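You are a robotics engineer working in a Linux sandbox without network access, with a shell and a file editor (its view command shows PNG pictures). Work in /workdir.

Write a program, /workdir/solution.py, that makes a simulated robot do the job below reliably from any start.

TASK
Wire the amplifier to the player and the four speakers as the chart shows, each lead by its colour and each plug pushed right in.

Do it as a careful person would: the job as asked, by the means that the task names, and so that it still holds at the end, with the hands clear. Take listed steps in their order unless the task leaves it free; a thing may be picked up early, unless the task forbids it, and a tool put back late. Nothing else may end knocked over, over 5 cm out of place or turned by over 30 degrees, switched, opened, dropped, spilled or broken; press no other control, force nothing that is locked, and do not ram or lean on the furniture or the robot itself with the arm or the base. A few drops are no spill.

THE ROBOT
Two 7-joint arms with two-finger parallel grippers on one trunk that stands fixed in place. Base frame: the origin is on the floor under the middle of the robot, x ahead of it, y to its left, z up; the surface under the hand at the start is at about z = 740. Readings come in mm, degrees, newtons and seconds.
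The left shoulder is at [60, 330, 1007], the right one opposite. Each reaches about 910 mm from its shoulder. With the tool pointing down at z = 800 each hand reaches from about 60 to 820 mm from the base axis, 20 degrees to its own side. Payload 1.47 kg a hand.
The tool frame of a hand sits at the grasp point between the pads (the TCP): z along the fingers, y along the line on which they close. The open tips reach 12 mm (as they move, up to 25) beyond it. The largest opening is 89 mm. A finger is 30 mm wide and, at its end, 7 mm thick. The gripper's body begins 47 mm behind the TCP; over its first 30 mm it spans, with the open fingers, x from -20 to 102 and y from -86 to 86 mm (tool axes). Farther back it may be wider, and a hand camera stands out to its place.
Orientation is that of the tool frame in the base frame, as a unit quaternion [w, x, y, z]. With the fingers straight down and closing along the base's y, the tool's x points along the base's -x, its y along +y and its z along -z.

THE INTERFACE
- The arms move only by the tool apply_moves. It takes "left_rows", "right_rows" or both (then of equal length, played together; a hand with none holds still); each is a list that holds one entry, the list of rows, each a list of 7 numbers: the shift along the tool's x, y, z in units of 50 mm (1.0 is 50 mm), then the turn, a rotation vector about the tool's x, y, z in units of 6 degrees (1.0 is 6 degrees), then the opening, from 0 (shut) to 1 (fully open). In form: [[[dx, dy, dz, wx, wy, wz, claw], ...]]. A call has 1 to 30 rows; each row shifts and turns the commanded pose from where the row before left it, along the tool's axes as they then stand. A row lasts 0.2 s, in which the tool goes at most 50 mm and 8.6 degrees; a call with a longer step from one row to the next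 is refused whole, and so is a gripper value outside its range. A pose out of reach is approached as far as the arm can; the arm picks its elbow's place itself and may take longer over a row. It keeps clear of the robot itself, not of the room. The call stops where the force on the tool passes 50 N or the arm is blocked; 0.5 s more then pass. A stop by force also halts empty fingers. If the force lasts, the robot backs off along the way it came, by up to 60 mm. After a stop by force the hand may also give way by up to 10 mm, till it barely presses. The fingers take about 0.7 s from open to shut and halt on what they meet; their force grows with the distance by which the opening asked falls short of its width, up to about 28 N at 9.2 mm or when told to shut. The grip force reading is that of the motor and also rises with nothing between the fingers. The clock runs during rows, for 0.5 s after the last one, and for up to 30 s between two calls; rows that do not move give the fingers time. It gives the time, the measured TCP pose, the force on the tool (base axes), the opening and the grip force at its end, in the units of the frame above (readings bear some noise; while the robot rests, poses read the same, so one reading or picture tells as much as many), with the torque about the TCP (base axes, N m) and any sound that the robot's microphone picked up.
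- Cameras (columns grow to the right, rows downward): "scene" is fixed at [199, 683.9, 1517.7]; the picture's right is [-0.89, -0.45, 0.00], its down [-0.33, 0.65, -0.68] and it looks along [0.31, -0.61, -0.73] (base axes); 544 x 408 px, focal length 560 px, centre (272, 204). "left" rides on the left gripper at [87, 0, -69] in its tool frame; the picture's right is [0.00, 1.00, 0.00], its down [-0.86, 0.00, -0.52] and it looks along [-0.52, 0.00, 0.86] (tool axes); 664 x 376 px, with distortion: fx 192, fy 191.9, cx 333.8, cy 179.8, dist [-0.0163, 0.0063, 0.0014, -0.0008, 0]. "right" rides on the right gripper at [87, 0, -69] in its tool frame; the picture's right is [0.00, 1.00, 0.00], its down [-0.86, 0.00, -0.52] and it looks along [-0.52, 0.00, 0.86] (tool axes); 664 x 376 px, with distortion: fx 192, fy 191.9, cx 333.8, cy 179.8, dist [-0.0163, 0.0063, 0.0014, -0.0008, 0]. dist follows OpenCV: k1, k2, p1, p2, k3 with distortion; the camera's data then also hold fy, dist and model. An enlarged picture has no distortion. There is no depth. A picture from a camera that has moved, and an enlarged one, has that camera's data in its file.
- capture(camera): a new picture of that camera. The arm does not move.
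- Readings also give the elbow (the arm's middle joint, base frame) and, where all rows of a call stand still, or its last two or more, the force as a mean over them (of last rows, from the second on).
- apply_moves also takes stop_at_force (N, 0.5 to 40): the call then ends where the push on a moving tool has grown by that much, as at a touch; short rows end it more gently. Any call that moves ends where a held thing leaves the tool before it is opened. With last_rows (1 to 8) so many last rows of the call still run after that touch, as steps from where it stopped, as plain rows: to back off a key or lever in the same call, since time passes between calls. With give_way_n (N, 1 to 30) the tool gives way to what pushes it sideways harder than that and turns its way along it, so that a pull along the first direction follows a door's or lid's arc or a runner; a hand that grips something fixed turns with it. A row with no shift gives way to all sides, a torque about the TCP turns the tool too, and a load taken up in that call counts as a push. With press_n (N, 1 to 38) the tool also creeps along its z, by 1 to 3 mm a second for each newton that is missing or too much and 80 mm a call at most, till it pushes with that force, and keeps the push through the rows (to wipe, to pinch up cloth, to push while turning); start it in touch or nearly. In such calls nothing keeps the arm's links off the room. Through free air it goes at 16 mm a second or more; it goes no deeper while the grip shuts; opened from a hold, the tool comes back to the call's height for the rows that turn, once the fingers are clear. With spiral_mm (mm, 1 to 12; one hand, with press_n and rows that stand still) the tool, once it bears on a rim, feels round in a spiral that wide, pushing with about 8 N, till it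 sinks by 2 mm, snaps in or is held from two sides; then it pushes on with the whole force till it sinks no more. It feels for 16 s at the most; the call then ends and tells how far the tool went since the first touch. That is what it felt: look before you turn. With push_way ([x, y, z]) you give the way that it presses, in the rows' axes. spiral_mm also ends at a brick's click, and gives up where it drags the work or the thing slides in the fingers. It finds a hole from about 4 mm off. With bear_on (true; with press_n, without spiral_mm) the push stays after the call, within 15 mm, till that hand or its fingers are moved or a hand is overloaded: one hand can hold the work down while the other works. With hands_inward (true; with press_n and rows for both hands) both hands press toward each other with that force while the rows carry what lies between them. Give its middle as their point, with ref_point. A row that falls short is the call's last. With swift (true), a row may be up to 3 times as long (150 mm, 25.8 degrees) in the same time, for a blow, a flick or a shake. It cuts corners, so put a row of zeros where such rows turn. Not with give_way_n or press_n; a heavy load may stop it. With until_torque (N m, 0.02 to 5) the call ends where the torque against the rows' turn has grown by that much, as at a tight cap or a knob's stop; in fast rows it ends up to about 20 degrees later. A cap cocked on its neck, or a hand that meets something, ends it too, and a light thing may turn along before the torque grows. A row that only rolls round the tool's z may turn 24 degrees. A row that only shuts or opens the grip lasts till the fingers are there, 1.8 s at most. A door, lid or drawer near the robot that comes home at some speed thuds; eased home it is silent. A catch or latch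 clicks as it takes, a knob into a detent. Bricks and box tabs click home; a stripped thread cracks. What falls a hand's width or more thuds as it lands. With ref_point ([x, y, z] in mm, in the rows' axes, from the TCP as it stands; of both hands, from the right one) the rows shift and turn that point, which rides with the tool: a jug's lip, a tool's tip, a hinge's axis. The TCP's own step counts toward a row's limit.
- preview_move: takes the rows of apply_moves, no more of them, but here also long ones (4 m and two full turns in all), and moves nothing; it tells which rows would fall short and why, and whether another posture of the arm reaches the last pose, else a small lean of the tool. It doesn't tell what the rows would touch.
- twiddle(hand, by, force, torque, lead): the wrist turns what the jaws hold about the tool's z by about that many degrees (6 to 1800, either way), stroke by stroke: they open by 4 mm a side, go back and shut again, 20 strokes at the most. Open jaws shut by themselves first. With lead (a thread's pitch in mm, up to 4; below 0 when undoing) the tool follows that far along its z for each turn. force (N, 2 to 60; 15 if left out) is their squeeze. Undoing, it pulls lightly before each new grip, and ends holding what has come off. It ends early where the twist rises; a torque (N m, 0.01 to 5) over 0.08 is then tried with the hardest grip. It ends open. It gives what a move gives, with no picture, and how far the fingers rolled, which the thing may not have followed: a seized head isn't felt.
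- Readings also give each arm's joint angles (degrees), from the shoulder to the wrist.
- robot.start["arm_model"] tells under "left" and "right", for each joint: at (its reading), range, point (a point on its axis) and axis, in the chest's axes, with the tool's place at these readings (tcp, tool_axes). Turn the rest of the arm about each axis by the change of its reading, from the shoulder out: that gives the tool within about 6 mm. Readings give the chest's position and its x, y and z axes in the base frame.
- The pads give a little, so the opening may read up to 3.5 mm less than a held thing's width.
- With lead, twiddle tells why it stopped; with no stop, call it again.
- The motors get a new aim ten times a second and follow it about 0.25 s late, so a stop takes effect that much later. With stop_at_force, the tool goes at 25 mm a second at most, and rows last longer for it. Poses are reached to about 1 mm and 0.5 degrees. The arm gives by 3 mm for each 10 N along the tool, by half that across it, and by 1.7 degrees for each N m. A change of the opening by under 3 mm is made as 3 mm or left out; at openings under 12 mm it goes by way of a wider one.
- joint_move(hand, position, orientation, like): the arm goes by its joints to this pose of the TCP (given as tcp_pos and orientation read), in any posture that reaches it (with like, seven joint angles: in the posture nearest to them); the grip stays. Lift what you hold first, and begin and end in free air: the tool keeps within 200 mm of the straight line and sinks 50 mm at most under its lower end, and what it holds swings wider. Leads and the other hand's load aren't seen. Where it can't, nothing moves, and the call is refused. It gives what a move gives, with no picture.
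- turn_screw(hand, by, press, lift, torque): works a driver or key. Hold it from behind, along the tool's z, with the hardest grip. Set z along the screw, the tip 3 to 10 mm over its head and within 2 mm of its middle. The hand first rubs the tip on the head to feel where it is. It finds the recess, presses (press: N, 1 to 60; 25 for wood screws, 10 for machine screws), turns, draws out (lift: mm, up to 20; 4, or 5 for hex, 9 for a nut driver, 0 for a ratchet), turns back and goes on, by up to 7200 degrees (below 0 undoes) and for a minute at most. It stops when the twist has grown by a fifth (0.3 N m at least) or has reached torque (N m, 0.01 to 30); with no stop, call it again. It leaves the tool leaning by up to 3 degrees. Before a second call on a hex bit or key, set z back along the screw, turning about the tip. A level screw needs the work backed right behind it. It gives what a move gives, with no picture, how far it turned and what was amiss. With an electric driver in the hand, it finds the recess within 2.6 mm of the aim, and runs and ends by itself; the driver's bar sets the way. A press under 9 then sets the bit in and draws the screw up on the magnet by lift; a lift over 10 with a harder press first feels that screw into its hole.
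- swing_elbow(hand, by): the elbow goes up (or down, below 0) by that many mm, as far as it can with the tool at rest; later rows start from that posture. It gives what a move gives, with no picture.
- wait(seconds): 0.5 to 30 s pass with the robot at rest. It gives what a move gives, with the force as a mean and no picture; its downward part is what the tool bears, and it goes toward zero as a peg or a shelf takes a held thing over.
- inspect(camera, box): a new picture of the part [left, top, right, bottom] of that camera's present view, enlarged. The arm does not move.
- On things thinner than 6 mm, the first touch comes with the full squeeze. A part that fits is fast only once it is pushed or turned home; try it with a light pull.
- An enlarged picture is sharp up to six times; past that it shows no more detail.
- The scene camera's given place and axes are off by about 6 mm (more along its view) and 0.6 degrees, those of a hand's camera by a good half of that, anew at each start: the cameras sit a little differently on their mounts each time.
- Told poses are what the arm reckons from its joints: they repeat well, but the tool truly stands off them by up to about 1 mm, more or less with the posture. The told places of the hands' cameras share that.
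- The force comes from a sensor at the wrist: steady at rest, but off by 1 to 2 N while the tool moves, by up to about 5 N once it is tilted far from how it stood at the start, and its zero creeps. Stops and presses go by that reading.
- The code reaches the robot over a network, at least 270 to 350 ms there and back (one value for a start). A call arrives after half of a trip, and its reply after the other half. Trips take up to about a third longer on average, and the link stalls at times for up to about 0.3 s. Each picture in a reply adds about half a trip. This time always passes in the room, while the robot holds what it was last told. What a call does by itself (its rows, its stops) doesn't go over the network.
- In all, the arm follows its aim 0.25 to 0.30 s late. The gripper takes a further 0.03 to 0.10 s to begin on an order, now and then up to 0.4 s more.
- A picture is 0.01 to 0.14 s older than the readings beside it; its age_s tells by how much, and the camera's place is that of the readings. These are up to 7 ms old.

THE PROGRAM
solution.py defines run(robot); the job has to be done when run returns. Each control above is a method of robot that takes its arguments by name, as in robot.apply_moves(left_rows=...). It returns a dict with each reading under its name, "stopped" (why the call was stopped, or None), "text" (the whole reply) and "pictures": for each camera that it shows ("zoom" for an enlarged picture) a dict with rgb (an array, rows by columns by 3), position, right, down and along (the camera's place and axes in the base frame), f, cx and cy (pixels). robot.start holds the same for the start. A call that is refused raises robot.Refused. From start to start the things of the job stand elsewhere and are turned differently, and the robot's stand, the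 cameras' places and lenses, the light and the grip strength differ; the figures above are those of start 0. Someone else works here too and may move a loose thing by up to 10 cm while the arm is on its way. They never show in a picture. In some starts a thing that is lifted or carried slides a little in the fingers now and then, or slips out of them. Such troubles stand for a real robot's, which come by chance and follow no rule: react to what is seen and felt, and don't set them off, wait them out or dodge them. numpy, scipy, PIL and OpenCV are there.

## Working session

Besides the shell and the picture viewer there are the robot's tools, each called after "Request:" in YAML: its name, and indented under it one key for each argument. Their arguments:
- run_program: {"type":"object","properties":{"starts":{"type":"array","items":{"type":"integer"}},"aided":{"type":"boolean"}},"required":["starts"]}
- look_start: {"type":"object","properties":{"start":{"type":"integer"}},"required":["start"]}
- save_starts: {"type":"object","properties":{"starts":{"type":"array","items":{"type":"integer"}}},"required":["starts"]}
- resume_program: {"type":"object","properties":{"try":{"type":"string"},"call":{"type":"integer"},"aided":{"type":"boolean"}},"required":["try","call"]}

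Start 0 reads:
time_s: 0.0
left_tcp_pos: [391.3, 247.3, 1082.5]
left_orientation: [0.0, 0.0, 1.0, 0.0]
left_ft_force: [0.1, 0.0, 0.1]
left_ft_torque: [0.0, 0.01, 0.0]
left_grip_width: 88.8
left_grasp_force: 0.1
left_joint angles: [76.4, -41.2, -42.3, 121.7, -26.4, 91.1, -138.5]
left_elbow: [56.0, 498.0, 1253.1]
right_tcp_pos: [387.8, -55.7, 1055.6]
right_orientation: [0.001, -0.001, 1.0, 0.001]
right_ft_force: [-0.1, -0.1, 0.0]
right_ft_torque: [0.0, -0.02, 0.0]
right_grip_width: 88.8
right_grasp_force: 0.0
right_joint angles: [35.7, -10.3, 3.9, 113.4, 0.7, 76.7, -140.7]
right_elbow: [57.9, -327.9, 1305.1]
chest position: [0.1, -0.1, 1006.8]
chest axes: [[1.0, 0.0004, 0.0], [-0.0004, 1.0, 0.0], [0.0, 0.0, 1.0]]
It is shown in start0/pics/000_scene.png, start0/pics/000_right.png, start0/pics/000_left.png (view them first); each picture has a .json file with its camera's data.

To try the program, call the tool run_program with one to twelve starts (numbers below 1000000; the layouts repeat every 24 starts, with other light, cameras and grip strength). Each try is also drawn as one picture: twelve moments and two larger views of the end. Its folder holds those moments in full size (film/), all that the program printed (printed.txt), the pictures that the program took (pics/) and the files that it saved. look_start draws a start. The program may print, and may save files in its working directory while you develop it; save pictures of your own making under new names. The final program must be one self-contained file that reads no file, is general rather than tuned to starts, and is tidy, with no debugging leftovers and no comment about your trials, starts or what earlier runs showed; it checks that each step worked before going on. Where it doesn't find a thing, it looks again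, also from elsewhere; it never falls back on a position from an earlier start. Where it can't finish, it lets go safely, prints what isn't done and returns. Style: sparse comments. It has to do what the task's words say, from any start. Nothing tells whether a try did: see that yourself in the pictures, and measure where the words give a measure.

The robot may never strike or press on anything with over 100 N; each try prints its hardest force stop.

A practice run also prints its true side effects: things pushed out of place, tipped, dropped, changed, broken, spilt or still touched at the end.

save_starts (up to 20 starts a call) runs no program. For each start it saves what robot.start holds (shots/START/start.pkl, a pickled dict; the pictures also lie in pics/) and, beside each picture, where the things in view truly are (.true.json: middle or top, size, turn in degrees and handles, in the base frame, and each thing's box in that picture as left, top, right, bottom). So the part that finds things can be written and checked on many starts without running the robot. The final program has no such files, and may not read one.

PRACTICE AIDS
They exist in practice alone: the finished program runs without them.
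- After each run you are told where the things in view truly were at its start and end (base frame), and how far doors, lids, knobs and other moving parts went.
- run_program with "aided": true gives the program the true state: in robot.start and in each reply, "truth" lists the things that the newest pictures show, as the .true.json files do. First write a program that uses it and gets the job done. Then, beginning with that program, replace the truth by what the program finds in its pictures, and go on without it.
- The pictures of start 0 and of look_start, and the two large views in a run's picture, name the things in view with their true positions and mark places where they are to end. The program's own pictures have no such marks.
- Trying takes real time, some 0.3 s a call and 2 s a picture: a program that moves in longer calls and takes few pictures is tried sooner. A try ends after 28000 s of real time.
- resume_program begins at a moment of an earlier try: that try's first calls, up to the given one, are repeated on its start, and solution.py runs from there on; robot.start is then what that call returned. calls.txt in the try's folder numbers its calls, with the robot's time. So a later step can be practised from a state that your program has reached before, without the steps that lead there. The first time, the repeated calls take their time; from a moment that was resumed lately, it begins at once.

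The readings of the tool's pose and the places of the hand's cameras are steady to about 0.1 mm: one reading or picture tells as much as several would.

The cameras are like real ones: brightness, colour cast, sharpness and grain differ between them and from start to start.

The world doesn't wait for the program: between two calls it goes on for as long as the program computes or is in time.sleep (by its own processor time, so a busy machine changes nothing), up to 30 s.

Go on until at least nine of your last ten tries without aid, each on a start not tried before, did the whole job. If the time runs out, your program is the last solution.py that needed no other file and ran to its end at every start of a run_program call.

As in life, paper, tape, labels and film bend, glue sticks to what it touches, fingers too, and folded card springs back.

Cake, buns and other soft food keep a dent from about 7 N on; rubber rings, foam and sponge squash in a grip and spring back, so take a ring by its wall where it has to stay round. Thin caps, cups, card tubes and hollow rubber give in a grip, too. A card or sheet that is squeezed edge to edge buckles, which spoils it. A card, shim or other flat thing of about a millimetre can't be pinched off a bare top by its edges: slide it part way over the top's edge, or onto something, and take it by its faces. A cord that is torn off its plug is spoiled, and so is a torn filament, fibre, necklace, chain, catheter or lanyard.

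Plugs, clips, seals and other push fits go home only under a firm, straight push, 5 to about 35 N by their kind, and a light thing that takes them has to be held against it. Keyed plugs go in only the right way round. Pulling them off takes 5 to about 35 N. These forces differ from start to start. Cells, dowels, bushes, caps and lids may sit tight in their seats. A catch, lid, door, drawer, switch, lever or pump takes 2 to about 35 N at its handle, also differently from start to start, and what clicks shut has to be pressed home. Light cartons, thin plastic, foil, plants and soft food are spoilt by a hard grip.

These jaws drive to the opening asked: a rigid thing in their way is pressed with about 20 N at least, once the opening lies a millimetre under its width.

```bash
cd /workdir; ls -laR . | head -50; cat start0/pics/*.json; nproc; free -g; python3 -V; pip list 2>/dev/null
```

```text
.:
total 16
drwxr-xr-x  4 agent agent 4096 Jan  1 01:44 .
drwxr-xr-x 22 root  root  4096 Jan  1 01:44 ..
drwxr-xr-x  2 agent agent 4096 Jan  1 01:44 pics
drwxr-xr-x  3 agent agent 4096 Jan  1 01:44 start0

./pics:
total 8
drwxr-xr-x 2 agent agent 4096 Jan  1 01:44 .
drwxr-xr-x 4 agent agent 4096 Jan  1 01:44 ..

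./start0:
total 12
drwxr-xr-x 3 agent agent 4096 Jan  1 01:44 .
drwxr-xr-x 4 agent agent 4096 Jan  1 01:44 ..
drwxr-xr-x 2 agent agent 4096 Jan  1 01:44 pics

./start0/pics:
total 1240
drwxr-xr-x 2 agent agent   4096 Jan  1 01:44 .
drwxr-xr-x 3 agent agent   4096 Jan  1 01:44 ..
-rw-r--r-- 1 agent agent    273 Jan  1  1970 000_left.json
-rw-r--r-- 1 agent agent 394573 Jan  1  1970 000_left.png
-rw-r--r-- 1 agent agent    273 Jan  1  1970 000_right.json
-rw-r--r-- 1 agent agent 421964 Jan  1  1970 000_right.png
-rw-r--r-- 1 agent agent    196 Jan  1  1970 000_scene.json
-rw-r--r-- 1 agent agent 425022 Jan  1  1970 000_scene.png
{"position": [303.9, 246.5, 1150.7], "right": [-0.0006, 1.0, -0.0007], "down": [0.8561, 0.001, 0.5168], "along": [0.5168, -0.0004, -0.8561], "f": 192.0, "cx": 333.8, "cy": 179.8, "fy": 191.9, "dist": [-0.0163, 0.0063, 0.0014, -0.0008, 0], "model": "radial", "age_s": 0.034}{"position": [301.9, -56.9, 1124.0], "right": [-0.0012, 1.0, -0.0002], "down": [0.8559, 0.0012, 0.5173], "along": [0.5173, 0.0004, -0.8559], "f": 192.0, "cx": 333.8, "cy": 179.8, "fy": 191.9, "dist": [-0.0163, 0.0063, 0.0014, -0.0008, 0], "model": "radial", "age_s": 0.044}{"position": [199.0, 683.9, 1517.7], "right": [-0.8925, -0.451, 0.0], "down": [-0.3299, 0.6529, -0.6818], "along": [0.3075, -0.6085, -0.7315], "f": 560.5, "cx": 272.0, "cy": 204.0, "age_s": 0.039}2
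               total        used        free      shared  buff/cache   available
Mem:               3           0           3           0           0           3
Swap:              0           0           0
Python 3.13.15
```

View /workdir/start0/pics/000_scene.png

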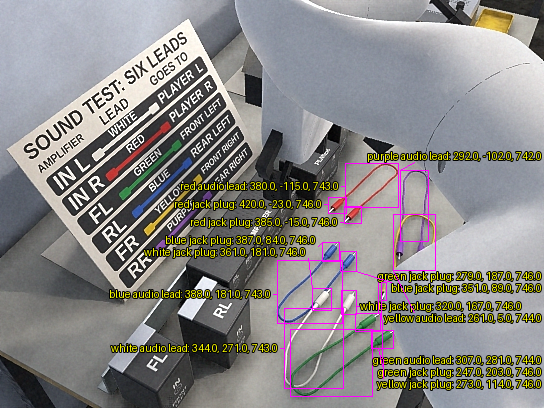

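View /workdir/start0/pics/000_right.png

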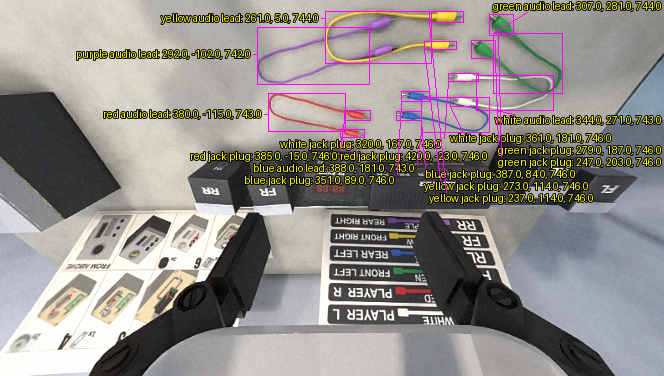

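View /workdir/start0/pics/000_left.png

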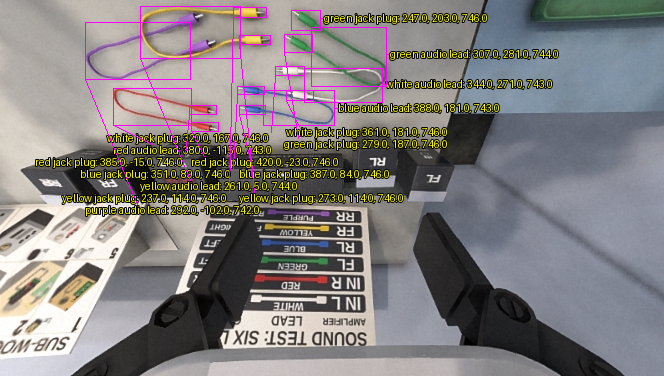

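Request:
save_starts:
  starts: [0,1,2,3,4,5,6,7,8,9,10,11]

```text
shots/0: start.pkl, pics/000_scene.true.json, pics/000_right.true.json, pics/000_left.true.json
shots/1: start.pkl, pics/000_scene.true.json, pics/000_right.true.json, pics/000_left.true.json
shots/2: start.pkl, pics/000_scene.true.json, pics/000_right.true.json, pics/000_left.true.json
shots/3: start.pkl, pics/000_scene.true.json, pics/000_right.true.json, pics/000_left.true.json
shots/4: start.pkl, pics/000_scene.true.json, pics/000_right.true.json, pics/000_left.true.json
shots/5: start.pkl, pics/000_scene.true.json, pics/000_right.true.json, pics/000_left.true.json
shots/6: start.pkl, pics/000_scene.true.json, pics/000_right.true.json, pics/000_left.true.json
shots/7: start.pkl, pics/000_scene.true.json, pics/000_right.true.json, pics/000_left.true.json
shots/8: start.pkl, pics/000_scene.true.json, pics/000_right.true.json, pics/000_left.true.json
shots/9: start.pkl, pics/000_scene.true.json, pics/000_right.true.json, pics/000_left.true.json
shots/10: start.pkl, pics/000_scene.true.json, pics/000_right.true.json, pics/000_left.true.json
shots/11: start.pkl, pics/000_scene.true.json, pics/000_right.true.json, pics/000_left.true.json
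```

```bash
cd /workdir; ls -R shots | head -40; cat shots/0/pics/*true.json; python3 -c "
import numpy, scipy, cv2, PIL; print(numpy.__version__, scipy.__version__, cv2.__version__, PIL.__version__)"; python3 -c "import matplotlib"; fc-list | head; find / -name "*.ttf" 2>/dev/null | head
```

```text
shots:
0
1
10
11
2
3
4
5
6
7
8
9

shots/0:
pics
start.pkl

shots/0/pics:
000_left.json
000_left.png
000_left.true.json
000_right.json
000_right.png
000_right.true.json
000_scene.json
000_scene.png
000_scene.true.json

shots/1:
pics
start.pkl

shots/1/pics:
000_left.json
000_left.png
000_left.true.json
000_right.json
000_right.png
000_right.true.json
{"time_s": 0.0, "things": [{"name": "white audio lead", "centre": [344.0, 271.0, 743.0], "corners": [[328.0, 331.0, 742.0], [321.0, 191.0, 746.0], [365.0, 204.0, 746.0], [354.0, 332.0, 742.0]], "top_z": 746.0, "box": [304, 68, 382, 102]}, {"name": "white jack plug", "centre": [361.0, 181.0, 746.0], "size": [12.0, 12.0, 51.0], "yaw": 170.0, "tilt": 90, "foot_top_z": [740.0, 752.0], "box": [286, 90, 313, 100]}, {"name": "white jack plug", "centre": [320.0, 167.0, 746.0], "size": [12.0, 12.0, 51.0], "yaw": -2.0, "tilt": 90, "foot_top_z": [740.0, 752.0], "box": [275, 66, 304, 75]}, {"name": "red audio lead", "centre": [380.0, -115.0, 743.0], "corners": [[350.0, -173.0, 742.0], [380.0, -179.0, 742.0], [415.0, -46.0, 746.0], [380.0, -38.0, 746.0]], "top_z": 746.0, "box": [113, 88, 191, 125]}, {"name": "red jack plug", "centre": [420.0, -23.0, 746.0], "size": [12.0, 12.0, 51.0], "yaw": -14.0, "tilt": 90, "foot_top_z": [740.0, 752.0], "box": [191, 122, 218, 131]}, {"name": "red jack plug", "centre": [385.0, -15.0, 746.0], "size": [12.0, 12.0, 51.0], "yaw": 167.0, "tilt": 90, "foot_top_z": [740.0, 752.0], "box": [189, 105, 216, 114]}, {"name":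 "green audio lead", "centre": [307.0, 281.0, 744.0], "corners": [[258.0, 224.0, 746.0], [289.0, 208.0, 746.0], [345.0, 330.0, 747.0], [320.0, 342.0, 743.0]], "top_z": 748.0, "box": [311, 27, 386, 86]}, {"name": "green jack plug", "centre": [279.0, 187.0, 746.0], "size": [12.0, 12.0, 51.0], "yaw": 154.0, "tilt": 90, "foot_top_z": [738.0, 753.0], "box": [284, 34, 312, 52]}, {"name": "green jack plug", "centre": [247.0, 203.0, 746.0], "size": [12.0, 12.0, 51.0], "yaw": 152.0, "tilt": 90, "foot_top_z": [739.0, 753.0], "box": [291, 10, 320, 30]}, {"name": "blue audio lead", "centre": [388.0, 181.0, 743.0], "corners": [[355.0, 112.0, 746.0], [390.0, 107.0, 746.0], [415.0, 236.0, 742.0], [390.0, 241.0, 742.0]], "top_z": 746.0, "box": [263, 90, 334, 125]}, {"name": "blue jack plug", "centre": [387.0, 84.0, 746.0], "size": [12.0, 12.0, 51.0], "yaw": 171.0, "tilt": 90, "foot_top_z": [740.0, 752.0], "box": [239, 105, 265, 114]}, {"name": "blue jack plug", "centre": [351.0, 89.0, 746.0], "size": [12.0, 12.0, 51.0], "yaw": -9.0, "tilt": 90, "foot_top_z": [740.0, 752.0], "box": [237, 86, 264, 94]}, {"name": "yellow audio lead", "centre": [261.0, 5.0, 744.0], "corners": [[237.0, 91.0, 746.0], [248.0, -66.0, 744.0], [289.0, -62.0, 747.0], [273.0, 91.0, 746.0]], "top_z": 747.0, "box": [140, 6, 240, 58]}, {"name": "yellow jack plug", "centre": [273.0, 114.0, 746.0], "size": [12.0, 12.0, 51.0], "yaw": -177.0, "tilt": 90, "foot_top_z": [740.0, 752.0], "box": [239, 35, 270, 44]}, {"name": "yellow jack plug", "centre": [237.0, 114.0, 746.0], "size": [12.0, 12.0, 51.0], "yaw": -1.0, "tilt": 90, "foot_top_z": [740.0, 752.0], "box": [233, 7, 266, 17]}, {"name": "purple audio lead", "centre": [292.0, -102.0, 742.0], "corners": [[251.0, -8.0, 746.0], [299.0, -190.0, 742.0], [324.0, -182.0, 742.0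], [286.0, 0.0, 746.0]], "top_z": 746.0, "box": [85, 22, 190, 79]}]}{"time_s": 0.0, "things": [{"name": "white audio lead", "centre": [344.0, 271.0, 743.0], "corners": [[328.0, 331.0, 742.0], [321.0, 191.0, 746.0], [365.0, 204.0, 746.0], [354.0, 332.0, 742.0]], "top_z": 746.0, "box": [476, 75, 553, 110]}, {"name": "white jack plug", "centre": [361.0, 181.0, 746.0], "size": [12.0, 12.0, 51.0], "yaw": 170.0, "tilt": 90, "foot_top_z": [740.0, 752.0], "box": [450, 97, 477, 106]}, {"name": "white jack plug", "centre": [320.0, 167.0, 746.0], "size": [12.0, 12.0, 51.0], "yaw": -2.0, "tilt": 90, "foot_top_z": [740.0, 752.0], "box": [448, 73, 478, 81]}, {"name": "red audio lead", "centre": [380.0, -115.0, 743.0], "corners": [[350.0, -173.0, 742.0], [380.0, -179.0, 742.0], [415.0, -46.0, 746.0], [380.0, -38.0, 746.0]], "top_z": 746.0, "box": [268, 93, 345, 131]}, {"name": "red jack plug", "centre": [420.0, -23.0, 746.0], "size": [12.0, 12.0, 51.0], "yaw": -14.0, "tilt": 90, "foot_top_z": [740.0, 752.0], "box": [340, 129, 364, 137]}, {"name": "red jack plug", "centre": [385.0, -15.0, 746.0], "size": [12.0, 12.0, 51.0], "yaw": 167.0, "tilt": 90, "foot_top_z": [740.0, 752.0], "box": [344, 110, 370, 120]}, {"name": "green audio lead", "centre": [307.0, 281.0, 744.0], "corners": [[258.0, 224.0, 746.0], [289.0, 208.0, 746.0], [345.0, 330.0, 747.0], [320.0, 342.0, 743.0]], "top_z": 748.0, "box": [493, 33, 562, 93]}, {"name": "green jack plug", "centre": [279.0, 187.0, 746.0], "size": [12.0, 12.0, 51.0], "yaw": 154.0, "tilt": 90, "foot_top_z": [738.0, 753.0], "box": [471, 40, 495, 58]}, {"name": "green jack plug", "centre": [247.0, 203.0, 746.0], "size": [12.0, 12.0, 51.0], "yaw": 152.0, "tilt": 90, "foot_top_z": [739.0, 753.0], "box": [489, 14, 513, 35]}, {"name": "blue audio lead", "centre":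 [388.0, 181.0, 743.0], "corners": [[355.0, 112.0, 746.0], [390.0, 107.0, 746.0], [415.0, 236.0, 742.0], [390.0, 241.0, 742.0]], "top_z": 746.0, "box": [421, 97, 489, 132]}, {"name": "blue jack plug", "centre": [387.0, 84.0, 746.0], "size": [12.0, 12.0, 51.0], "yaw": 171.0, "tilt": 90, "foot_top_z": [740.0, 752.0], "box": [396, 111, 421, 120]}, {"name": "blue jack plug", "centre": [351.0, 89.0, 746.0], "size": [12.0, 12.0, 51.0], "yaw": -9.0, "tilt": 90, "foot_top_z": [740.0, 752.0], "box": [401, 91, 429, 101]}, {"name": "yellow audio lead", "centre": [261.0, 5.0, 744.0], "corners": [[237.0, 91.0, 746.0], [248.0, -66.0, 744.0], [289.0, -62.0, 747.0], [273.0, 91.0, 746.0]], "top_z": 747.0, "box": [325, 11, 431, 63]}, {"name": "yellow jack plug", "centre": [273.0, 114.0, 746.0], "size": [12.0, 12.0, 51.0], "yaw": -177.0, "tilt": 90, "foot_top_z": [740.0, 752.0], "box": [424, 41, 456, 49]}, {"name": "yellow jack plug", "centre": [237.0, 114.0, 746.0], "size": [12.0, 12.0, 51.0], "yaw": -1.0, "tilt": 90, "foot_top_z": [740.0, 752.0], "box": [429, 11, 463, 22]}, {"name": "purple audio lead", "centre": [292.0, -102.0, 742.0], "corners": [[251.0, -8.0, 746.0], [299.0, -190.0, 742.0], [324.0, -182.0, 742.0], [286.0, 0.0, 746.0]], "top_z": 746.0, "box": [257, 27, 369, 84]}]}{"time_s": 0.0, "things": [{"name": "white audio lead", "centre": [344.0, 271.0, 743.0], "corners": [[328.0, 331.0, 742.0], [321.0, 191.0, 746.0], [365.0, 204.0, 746.0], [354.0, 332.0, 742.0]], "top_z": 746.0, "box": [284, 308, 343, 388]}, {"name": "white jack plug", "centre": [361.0, 181.0, 746.0], "size": [12.0, 12.0, 51.0], "yaw": 170.0, "tilt": 90, "foot_top_z": [740.0, 752.0], "box": [312, 288, 331, 310]}, {"name": "white jack plug", "centre": [320.0, 167.0, 746.0], "size": [12.0, 12.0, 51.0], "yaw": -2.0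, "tilt": 90, "foot_top_z": [740.0, 752.0], "box": [341, 290, 356, 314]}, {"name": "red audio lead", "centre": [380.0, -115.0, 743.0], "corners": [[350.0, -173.0, 742.0], [380.0, -179.0, 742.0], [415.0, -46.0, 746.0], [380.0, -38.0, 746.0]], "top_z": 746.0, "box": [345, 163, 398, 207]}, {"name": "red jack plug", "centre": [420.0, -23.0, 746.0], "size": [12.0, 12.0, 51.0], "yaw": -14.0, "tilt": 90, "foot_top_z": [740.0, 752.0], "box": [328, 197, 346, 213]}, {"name": "red jack plug", "centre": [385.0, -15.0, 746.0], "size": [12.0, 12.0, 51.0], "yaw": 167.0, "tilt": 90, "foot_top_z": [740.0, 752.0], "box": [344, 206, 361, 223]}, {"name": "green audio lead", "centre": [307.0, 281.0, 744.0], "corners": [[258.0, 224.0, 746.0], [289.0, 208.0, 746.0], [345.0, 330.0, 747.0], [320.0, 342.0, 743.0]], "top_z": 748.0, "box": [290, 329, 372, 396]}, {"name": "green jack plug", "centre": [279.0, 187.0, 746.0], "size": [12.0, 12.0, 51.0], "yaw": 154.0, "tilt": 90, "foot_top_z": [738.0, 753.0], "box": [355, 313, 380, 331]}, {"name": "green jack plug", "centre": [247.0, 203.0, 746.0], "size": [12.0, 12.0, 51.0], "yaw": 152.0, "tilt": 90, "foot_top_z": [739.0, 753.0], "box": [371, 330, 393, 348]}, {"name": "blue audio lead", "centre": [388.0, 181.0, 743.0], "corners": [[355.0, 112.0, 746.0], [390.0, 107.0, 746.0], [415.0, 236.0, 742.0], [390.0, 241.0, 742.0]], "top_z": 746.0, "box": [277, 260, 342, 323]}, {"name": "blue jack plug", "centre": [387.0, 84.0, 746.0], "size": [12.0, 12.0, 51.0], "yaw": 171.0, "tilt": 90, "foot_top_z": [740.0, 752.0], "box": [322, 242, 339, 261]}, {"name": "blue jack plug", "centre": [351.0, 89.0, 746.0], "size": [12.0, 12.0, 51.0], "yaw": -9.0, "tilt": 90, "foot_top_z": [740.0, 752.0], "box": [340, 251, 356, 271]}, {"name": "yellow audio lead", "centre": [261.0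, 5.0, 744.0], "corners": [[237.0, 91.0, 746.0], [248.0, -66.0, 744.0], [289.0, -62.0, 747.0], [273.0, 91.0, 746.0]], "top_z": 747.0, "box": [393, 214, 435, 270]}, {"name": "yellow jack plug", "centre": [273.0, 114.0, 746.0], "size": [12.0, 12.0, 51.0], "yaw": -177.0, "tilt": 90, "foot_top_z": [740.0, 752.0], "box": [381, 282, 386, 300]}, {"name": "yellow jack plug", "centre": [237.0, 114.0, 746.0], "size": [12.0, 12.0, 51.0], "yaw": -1.0, "tilt": 90, "foot_top_z": [740.0, 752.0]}, {"name": "purple audio lead", "centre": [292.0, -102.0, 742.0], "corners": [[251.0, -8.0, 746.0], [299.0, -190.0, 742.0], [324.0, -182.0, 742.0], [286.0, 0.0, 746.0]], "top_z": 746.0, "box": [400, 170, 428, 241]}]}2.3.5 1.16.1 4.12.0 12.3.0
  File "<string>", line 1, in <module>
    import matplotlib
ModuleNotFoundError: No module named 'matplotlib'
bash: fc-list: command not found
```

```bash
cd /workdir; mkdir -p tmp; python3 -c "
import cv2, numpy as np
for k in range(3):
  ims=[]
  for s in range(4*k,4*k+4):
    im=cv2.imread(f'shots/{s}/pics/000_scene.png'); im=cv2.resize(im,None,fx=1.5,fy=1.5,interpolation=cv2.INTER_CUBIC); cv2.putText(im,str(s),(5,30),0,1,(0,0,255),2); ims.append(im)
  cv2.imwrite(f'tmp/m{k}.png',np.vstack([np.hstack(ims[:2]),np.hstack(ims[2:])]))
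import pickle
d=pickle.load(open('shots/0/start.pkl','rb'))
for k,v in d.items():
  if k!='pictures': print(k,v)
print({k:{a:b for a,b in v.items() if a!='rgb'} for k,v in d['pictures'].items()})
"
```

```text
stopped None
text time_s: 0.0
left_tcp_pos: [391.3, 247.3, 1082.5]
left_orientation: [0.0, 0.0, 1.0, 0.0]
left_ft_force: [0.1, 0.0, 0.1]
left_ft_torque: [0.0, 0.01, 0.0]
left_grip_width: 88.8
left_grasp_force: 0.1
left_joint angles: [76.4, -41.2, -42.3, 121.7, -26.4, 91.1, -138.5]
left_elbow: [56.0, 498.0, 1253.1]
right_tcp_pos: [387.8, -55.7, 1055.6]
right_orientation: [0.001, -0.001, 1.0, 0.001]
right_ft_force: [-0.1, -0.1, 0.0]
right_ft_torque: [0.0, -0.02, 0.0]
right_grip_width: 88.8
right_grasp_force: 0.0
right_joint angles: [35.7, -10.3, 3.9, 113.4, 0.7, 76.7, -140.7]
right_elbow: [57.9, -327.9, 1305.1]
chest position: [0.1, -0.1, 1006.8]
chest axes: [[1.0, 0.0004, 0.0], [-0.0004, 1.0, 0.0], [0.0, 0.0, 1.0]]
time_s 0.0
left_tcp_pos [391.3, 247.3, 1082.5]
left_orientation [0.0, 0.0, 1.0, 0.0]
left_ft_force [0.1, 0.0, 0.1]
left_ft_torque [0.0, 0.01, 0.0]
left_grip_width 88.8
left_grasp_force 0.1
left_joint angles [76.4, -41.2, -42.3, 121.7, -26.4, 91.1, -138.5]
left_elbow [56.0, 498.0, 1253.1]
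right_tcp_pos [387.8, -55.7, 1055.6]
right_orientation [0.001, -0.001, 1.0, 0.001]
right_ft_force [-0.1, -0.1, 0.0]
right_ft_torque [0.0, -0.02, 0.0]
right_grip_width 88.8
right_grasp_force 0.0
right_joint angles [35.7, -10.3, 3.9, 113.4, 0.7, 76.7, -140.7]
right_elbow [57.9, -327.9, 1305.1]
chest position [0.1, -0.1, 1006.8]
chest axes [[1.0, 0.0004, 0.0], [-0.0004, 1.0, 0.0], [0.0, 0.0, 1.0]]
arm_model {'left': {'at': [76.39, -41.22, -42.29, 121.71, -26.36, 91.07, -138.52], 'range': [[-175.0, 175.0], [-116.0, 118.0], [-175.0, 175.0], [-3.0, 181.0], [-175.0, 175.0], [-95.0, 178.0], [-175.0, 175.0]], 'point': [[60.0, 330.0, 0.0], [60.0, 330.0, 0.0], [14.6, 517.6, 220.4], [55.8, 497.6, 246.0], [334.2, 297.5, 322.0], [334.2, 297.5, 322.0], [391.2, 247.2, 225.1]], 'axis': [[0.0, 0.0, -1.0], [0.9719, 0.2353, 0.0], [0.1551, -0.6404, -0.7522], [0.5999, 0.666, -0.4434], [-0.7493, 0.662, -0.0193], [0.6621, 0.7494, 0.0006], [-0.0008, -0.0001, 1.0]], 'slides': [False, False, False, False, False, False, False], 'tcp': [391.3, 247.2, 75.3], 'tool_axes': [[-1.0, -0.0004, -0.0008], [-0.0004, 1.0, 0.0001], [0.0008, 0.0001, -1.0]]}, 'right': {'at': [35.66, -10.27, 3.86, 113.4, 0.69, 76.74, -140.75], 'range': [[-175.0, 175.0], [-116.0, 118.0], [-175.0, 175.0], [-3.0, 181.0], [-175.0, 175.0], [-95.0, 178.0], [-175.0, 175.0]], 'point': [[60.0, -330.0, 0.0], [60.0, -330.0, 0.0], [17.6, -360.4, 288.3], [57.4, -327.5, 297.6], [328.5, -104.4, 295.2], [328.5, -104.4, 295.2], [387.5, -56.2, 198.3]], 'axis': [[0.0, 0.0, 1.0], [-0.583, 0.8125, 0.0], [-0.1448, -0.1039, 0.984], [-0.6354, 0.7721, -0.012], [0.7536, 0.6167, -0.2276], [-0.6334, 0.7739, -0.0003], [0.0016, 0.0009, -1.0]], 'slides': [False, False, False, False, False, False, False], 'tcp': [387.7, -56.0, 48.5], 'tool_axes': [[-1.0, -0.0008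, -0.0016], [-0.0008, 1.0, 0.0009], [0.0016, 0.0009, -1.0]]}}
{'scene': {'position': array([ 199. ,  683.9, 1517.7]), 'right': array([-0.8925, -0.451 ,  0.    ]), 'down': array([-0.3299,  0.6529, -0.6818]), 'along': array([ 0.3075, -0.6085, -0.7315]), 'f': 560.5, 'cx': 272.0, 'cy': 204.0, 'age_s': 0.039}, 'right': {'position': array([ 301.9,  -56.9, 1124. ]), 'right': array([-1.2e-03,  1.0e+00, -2.0e-04]), 'down': array([0.8559, 0.0012, 0.5173]), 'along': array([ 5.173e-01,  4.000e-04, -8.559e-01]), 'f': 192.0, 'cx': 333.8, 'cy': 179.8, 'fy': 191.9, 'dist': array([-0.0163,  0.0063,  0.0014, -0.0008,  0.    ]), 'model': 'radial', 'age_s': 0.044}, 'left': {'position': array([ 303.9,  246.5, 1150.7]), 'right': array([-6.e-04,  1.e+00, -7.e-04]), 'down': array([0.8561, 0.001 , 0.5168]), 'along': array([ 5.168e-01, -4.000e-04, -8.561e-01]), 'f': 192.0, 'cx': 333.8, 'cy': 179.8, 'fy': 191.9, 'dist': array([-0.0163,  0.0063,  0.0014, -0.0008,  0.    ]), 'model': 'radial', 'age_s': 0.034}}
```

View /workdir/tmp/m0.png

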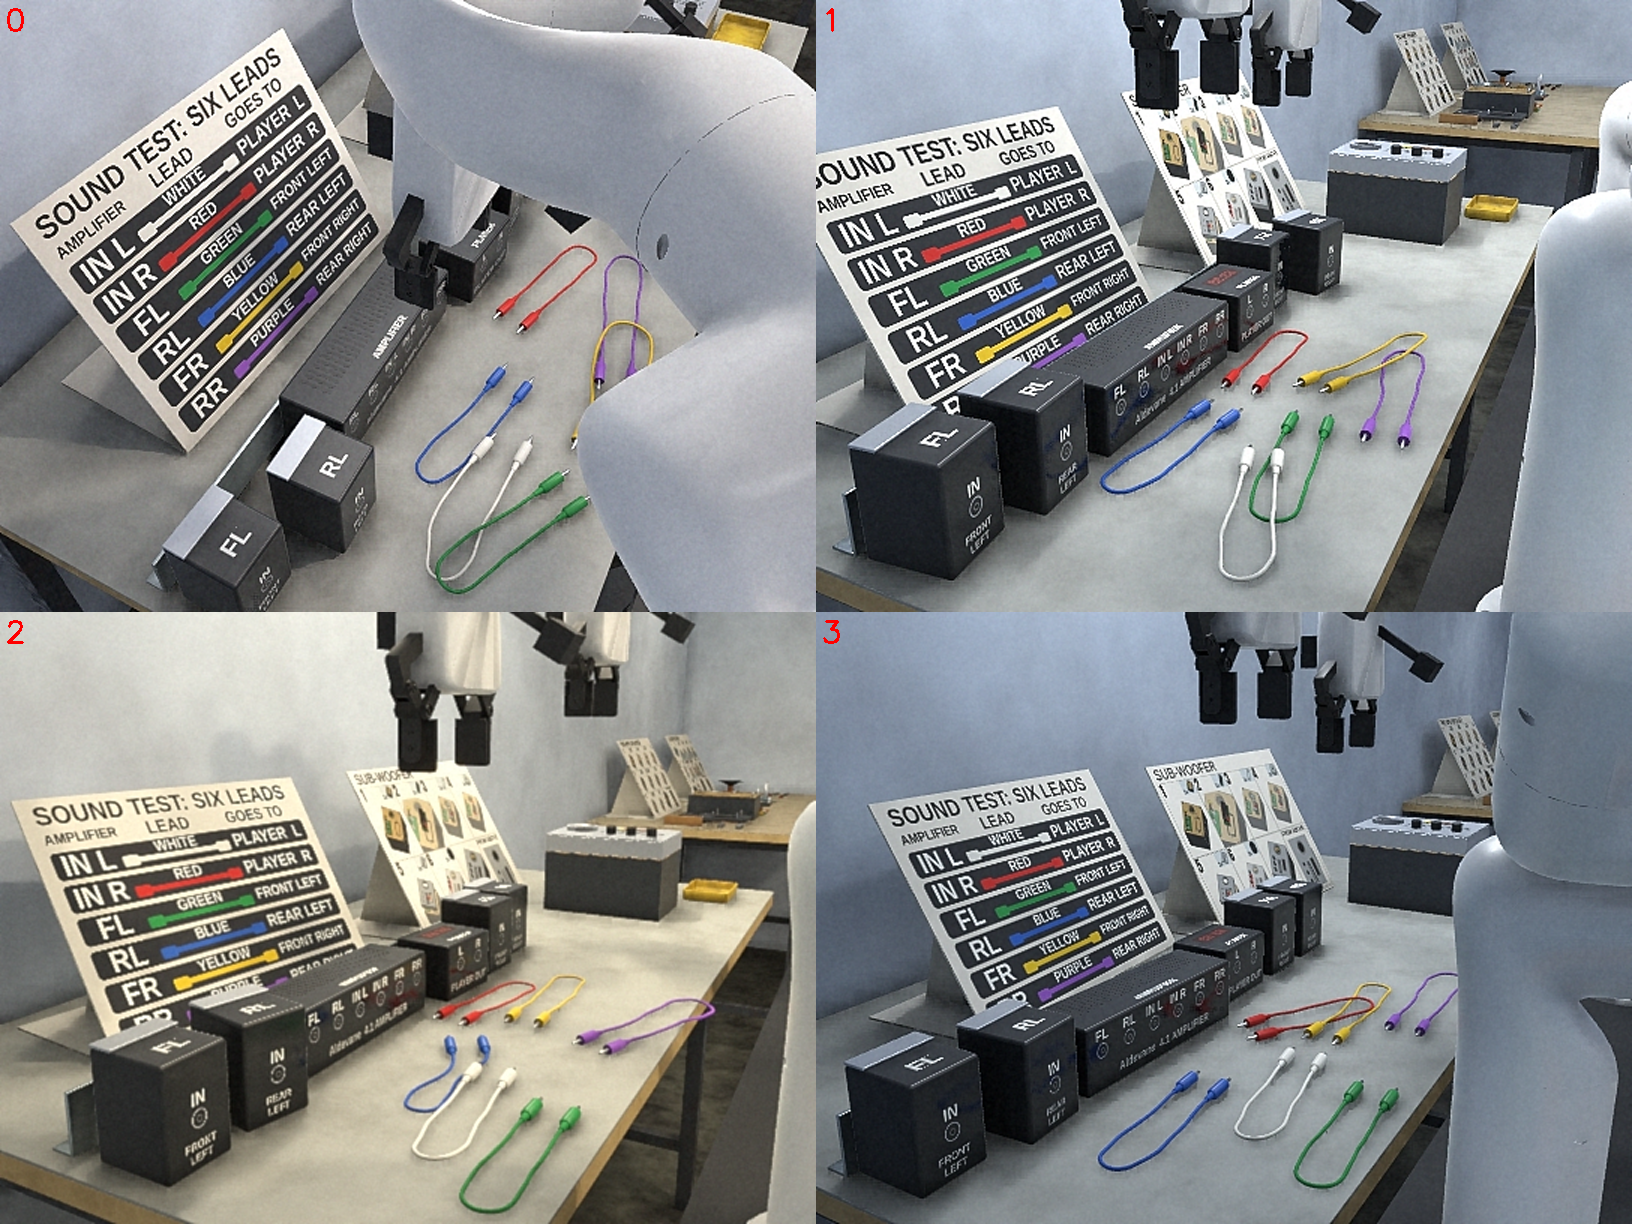

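View /workdir/tmp/m1.png

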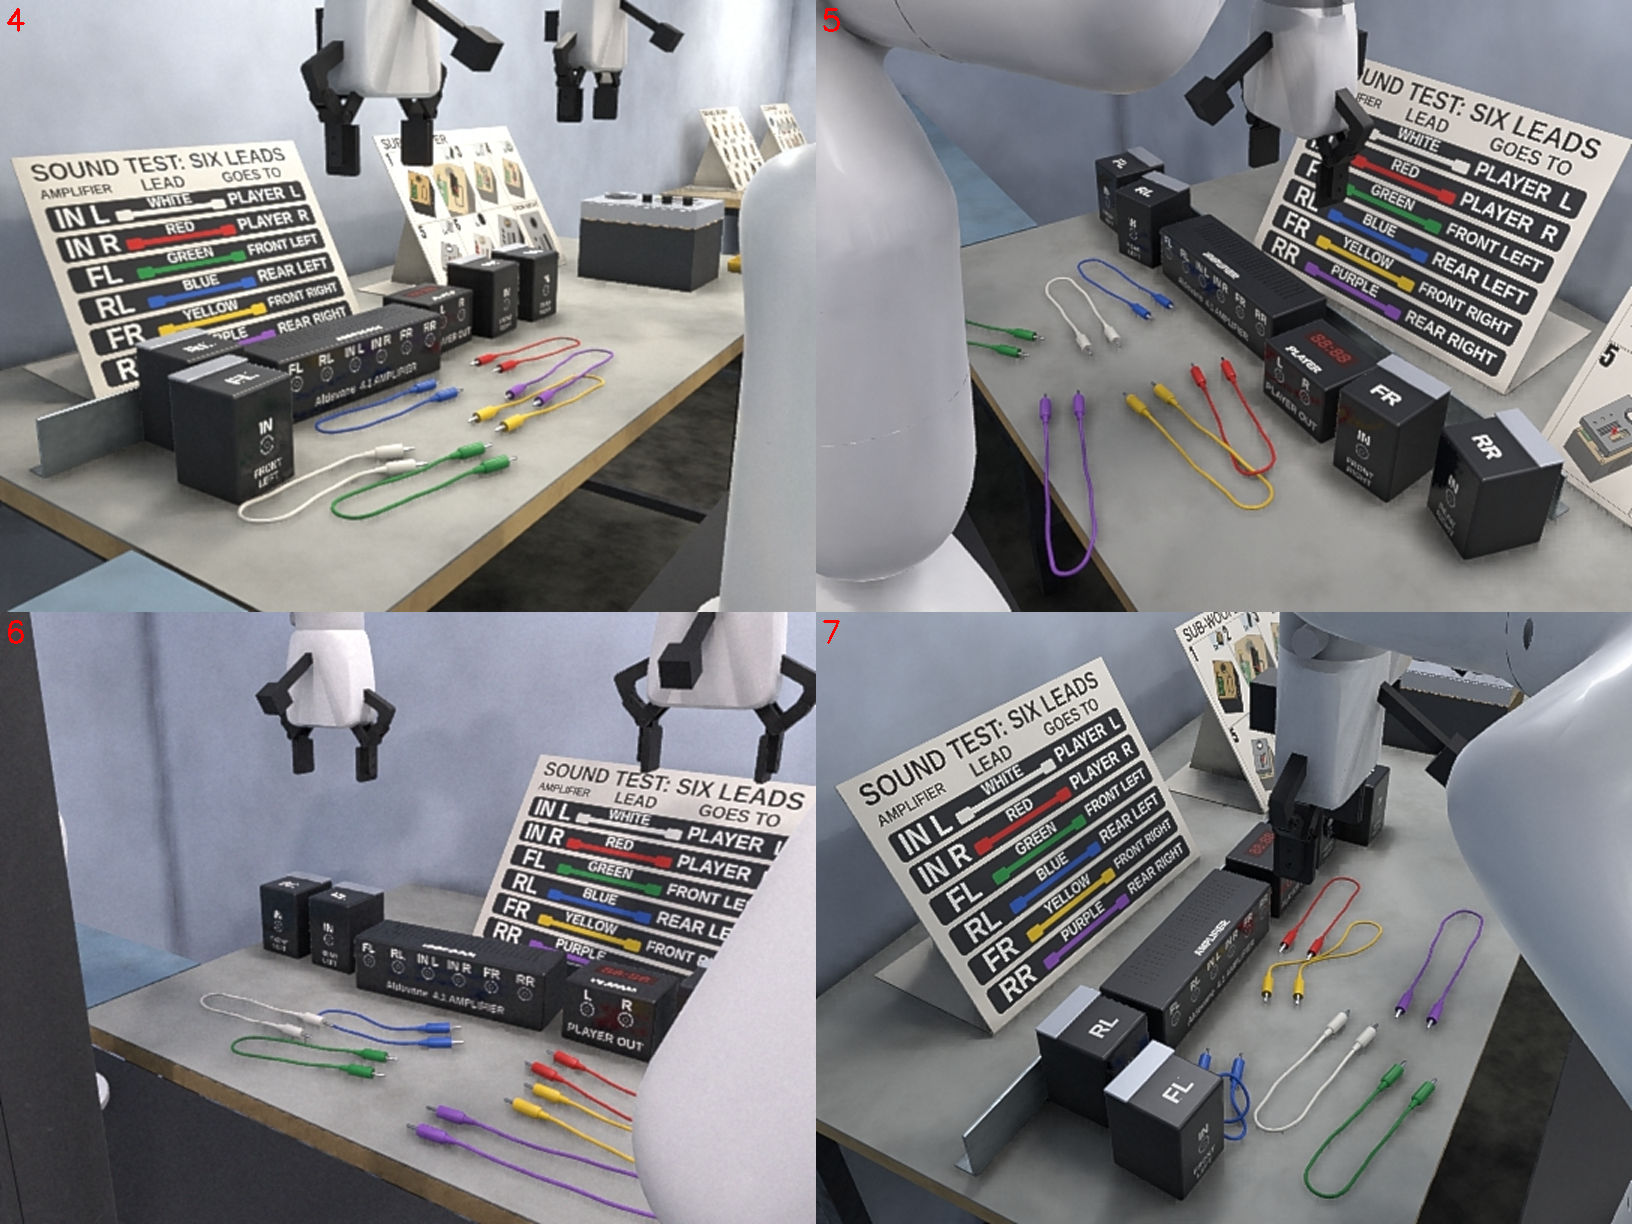

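View /workdir/tmp/m2.png

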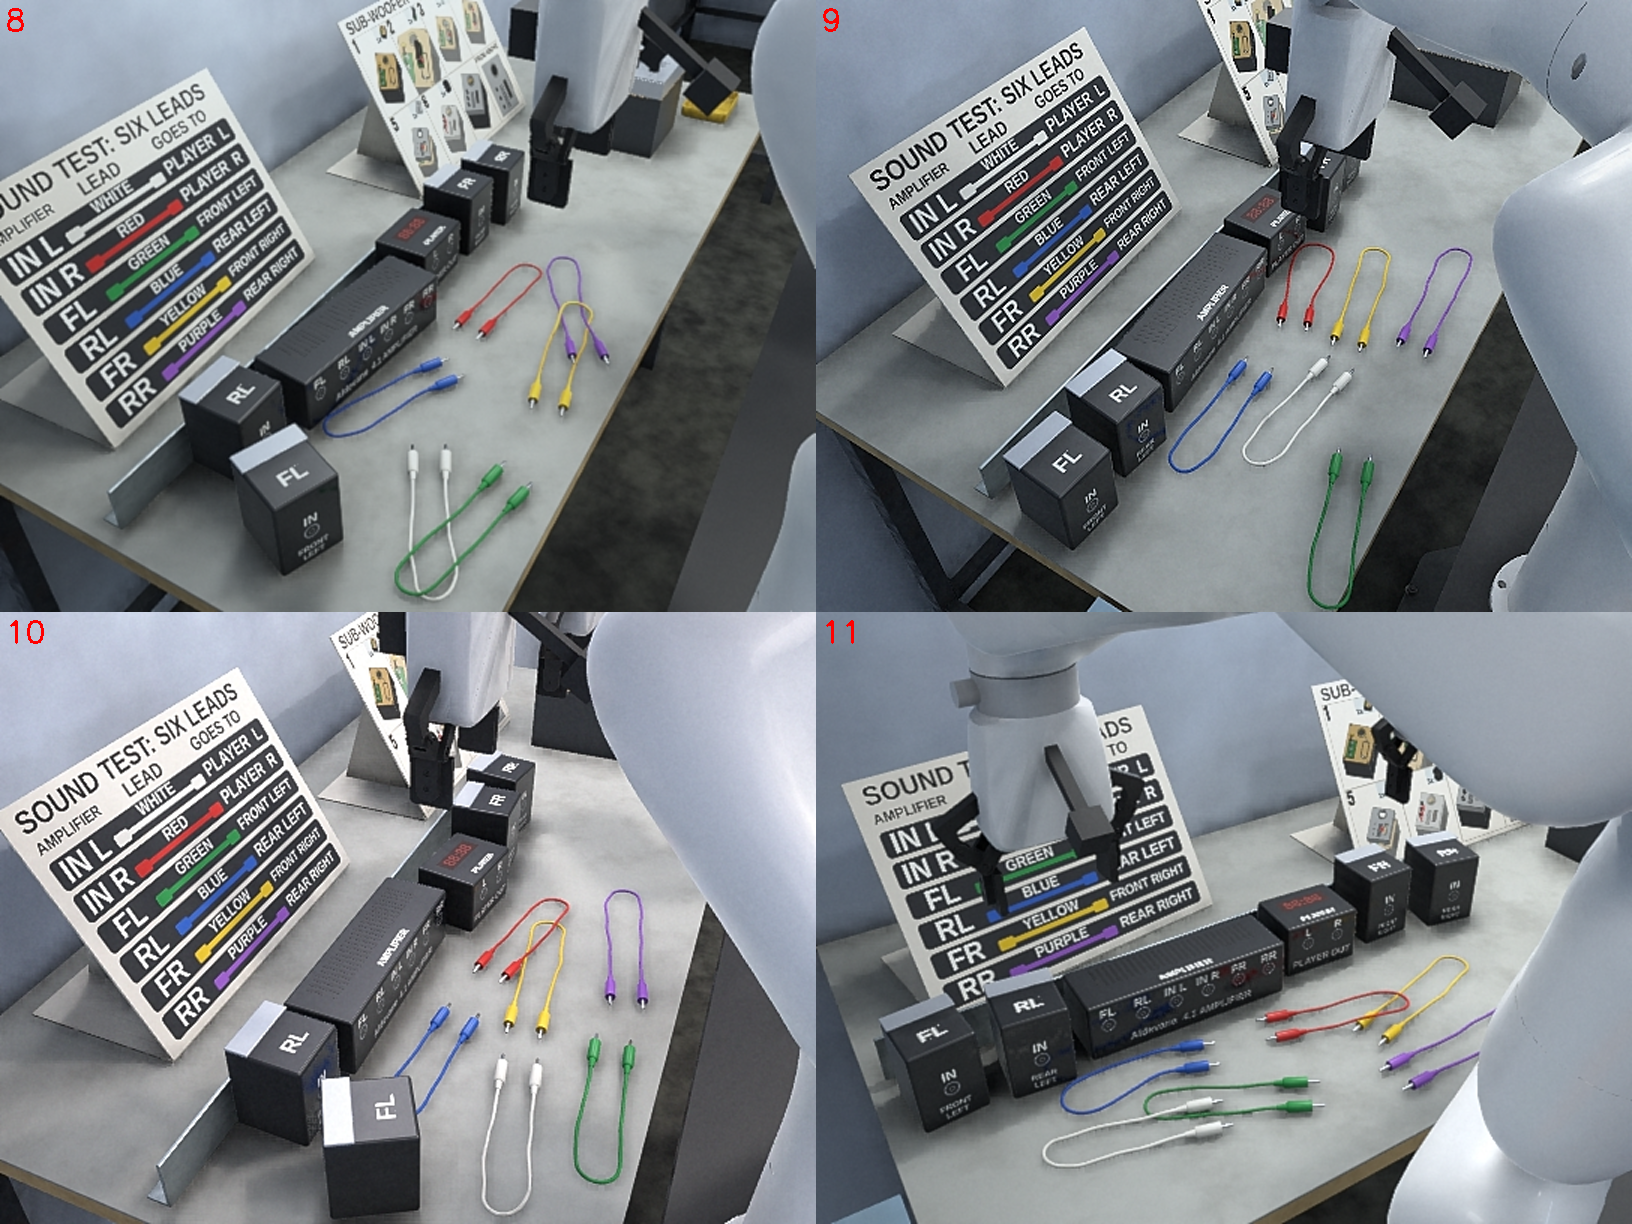

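Request:
save_starts:
  starts: [12,13,14,15,16,17,18,19,20,21,22,23]

```text
shots/12: start.pkl, pics/000_scene.true.json, pics/000_right.true.json, pics/000_left.true.json
shots/13: start.pkl, pics/000_scene.true.json, pics/000_right.true.json, pics/000_left.true.json
shots/14: start.pkl, pics/000_scene.true.json, pics/000_right.true.json, pics/000_left.true.json
shots/15: start.pkl, pics/000_scene.true.json, pics/000_right.true.json, pics/000_left.true.json
shots/16: start.pkl, pics/000_scene.true.json, pics/000_right.true.json, pics/000_left.true.json
shots/17: start.pkl, pics/000_scene.true.json, pics/000_right.true.json, pics/000_left.true.json
shots/18: start.pkl, pics/000_scene.true.json, pics/000_right.true.json, pics/000_left.true.json
shots/19: start.pkl, pics/000_scene.true.json, pics/000_right.true.json, pics/000_left.true.json
shots/20: start.pkl, pics/000_scene.true.json, pics/000_right.true.json, pics/000_left.true.json
shots/21: start.pkl, pics/000_scene.true.json, pics/000_right.true.json, pics/000_left.true.json
shots/22: start.pkl, pics/000_scene.true.json, pics/000_right.true.json, pics/000_left.true.json
shots/23: start.pkl, pics/000_scene.true.json, pics/000_right.true.json, pics/000_left.true.json
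```

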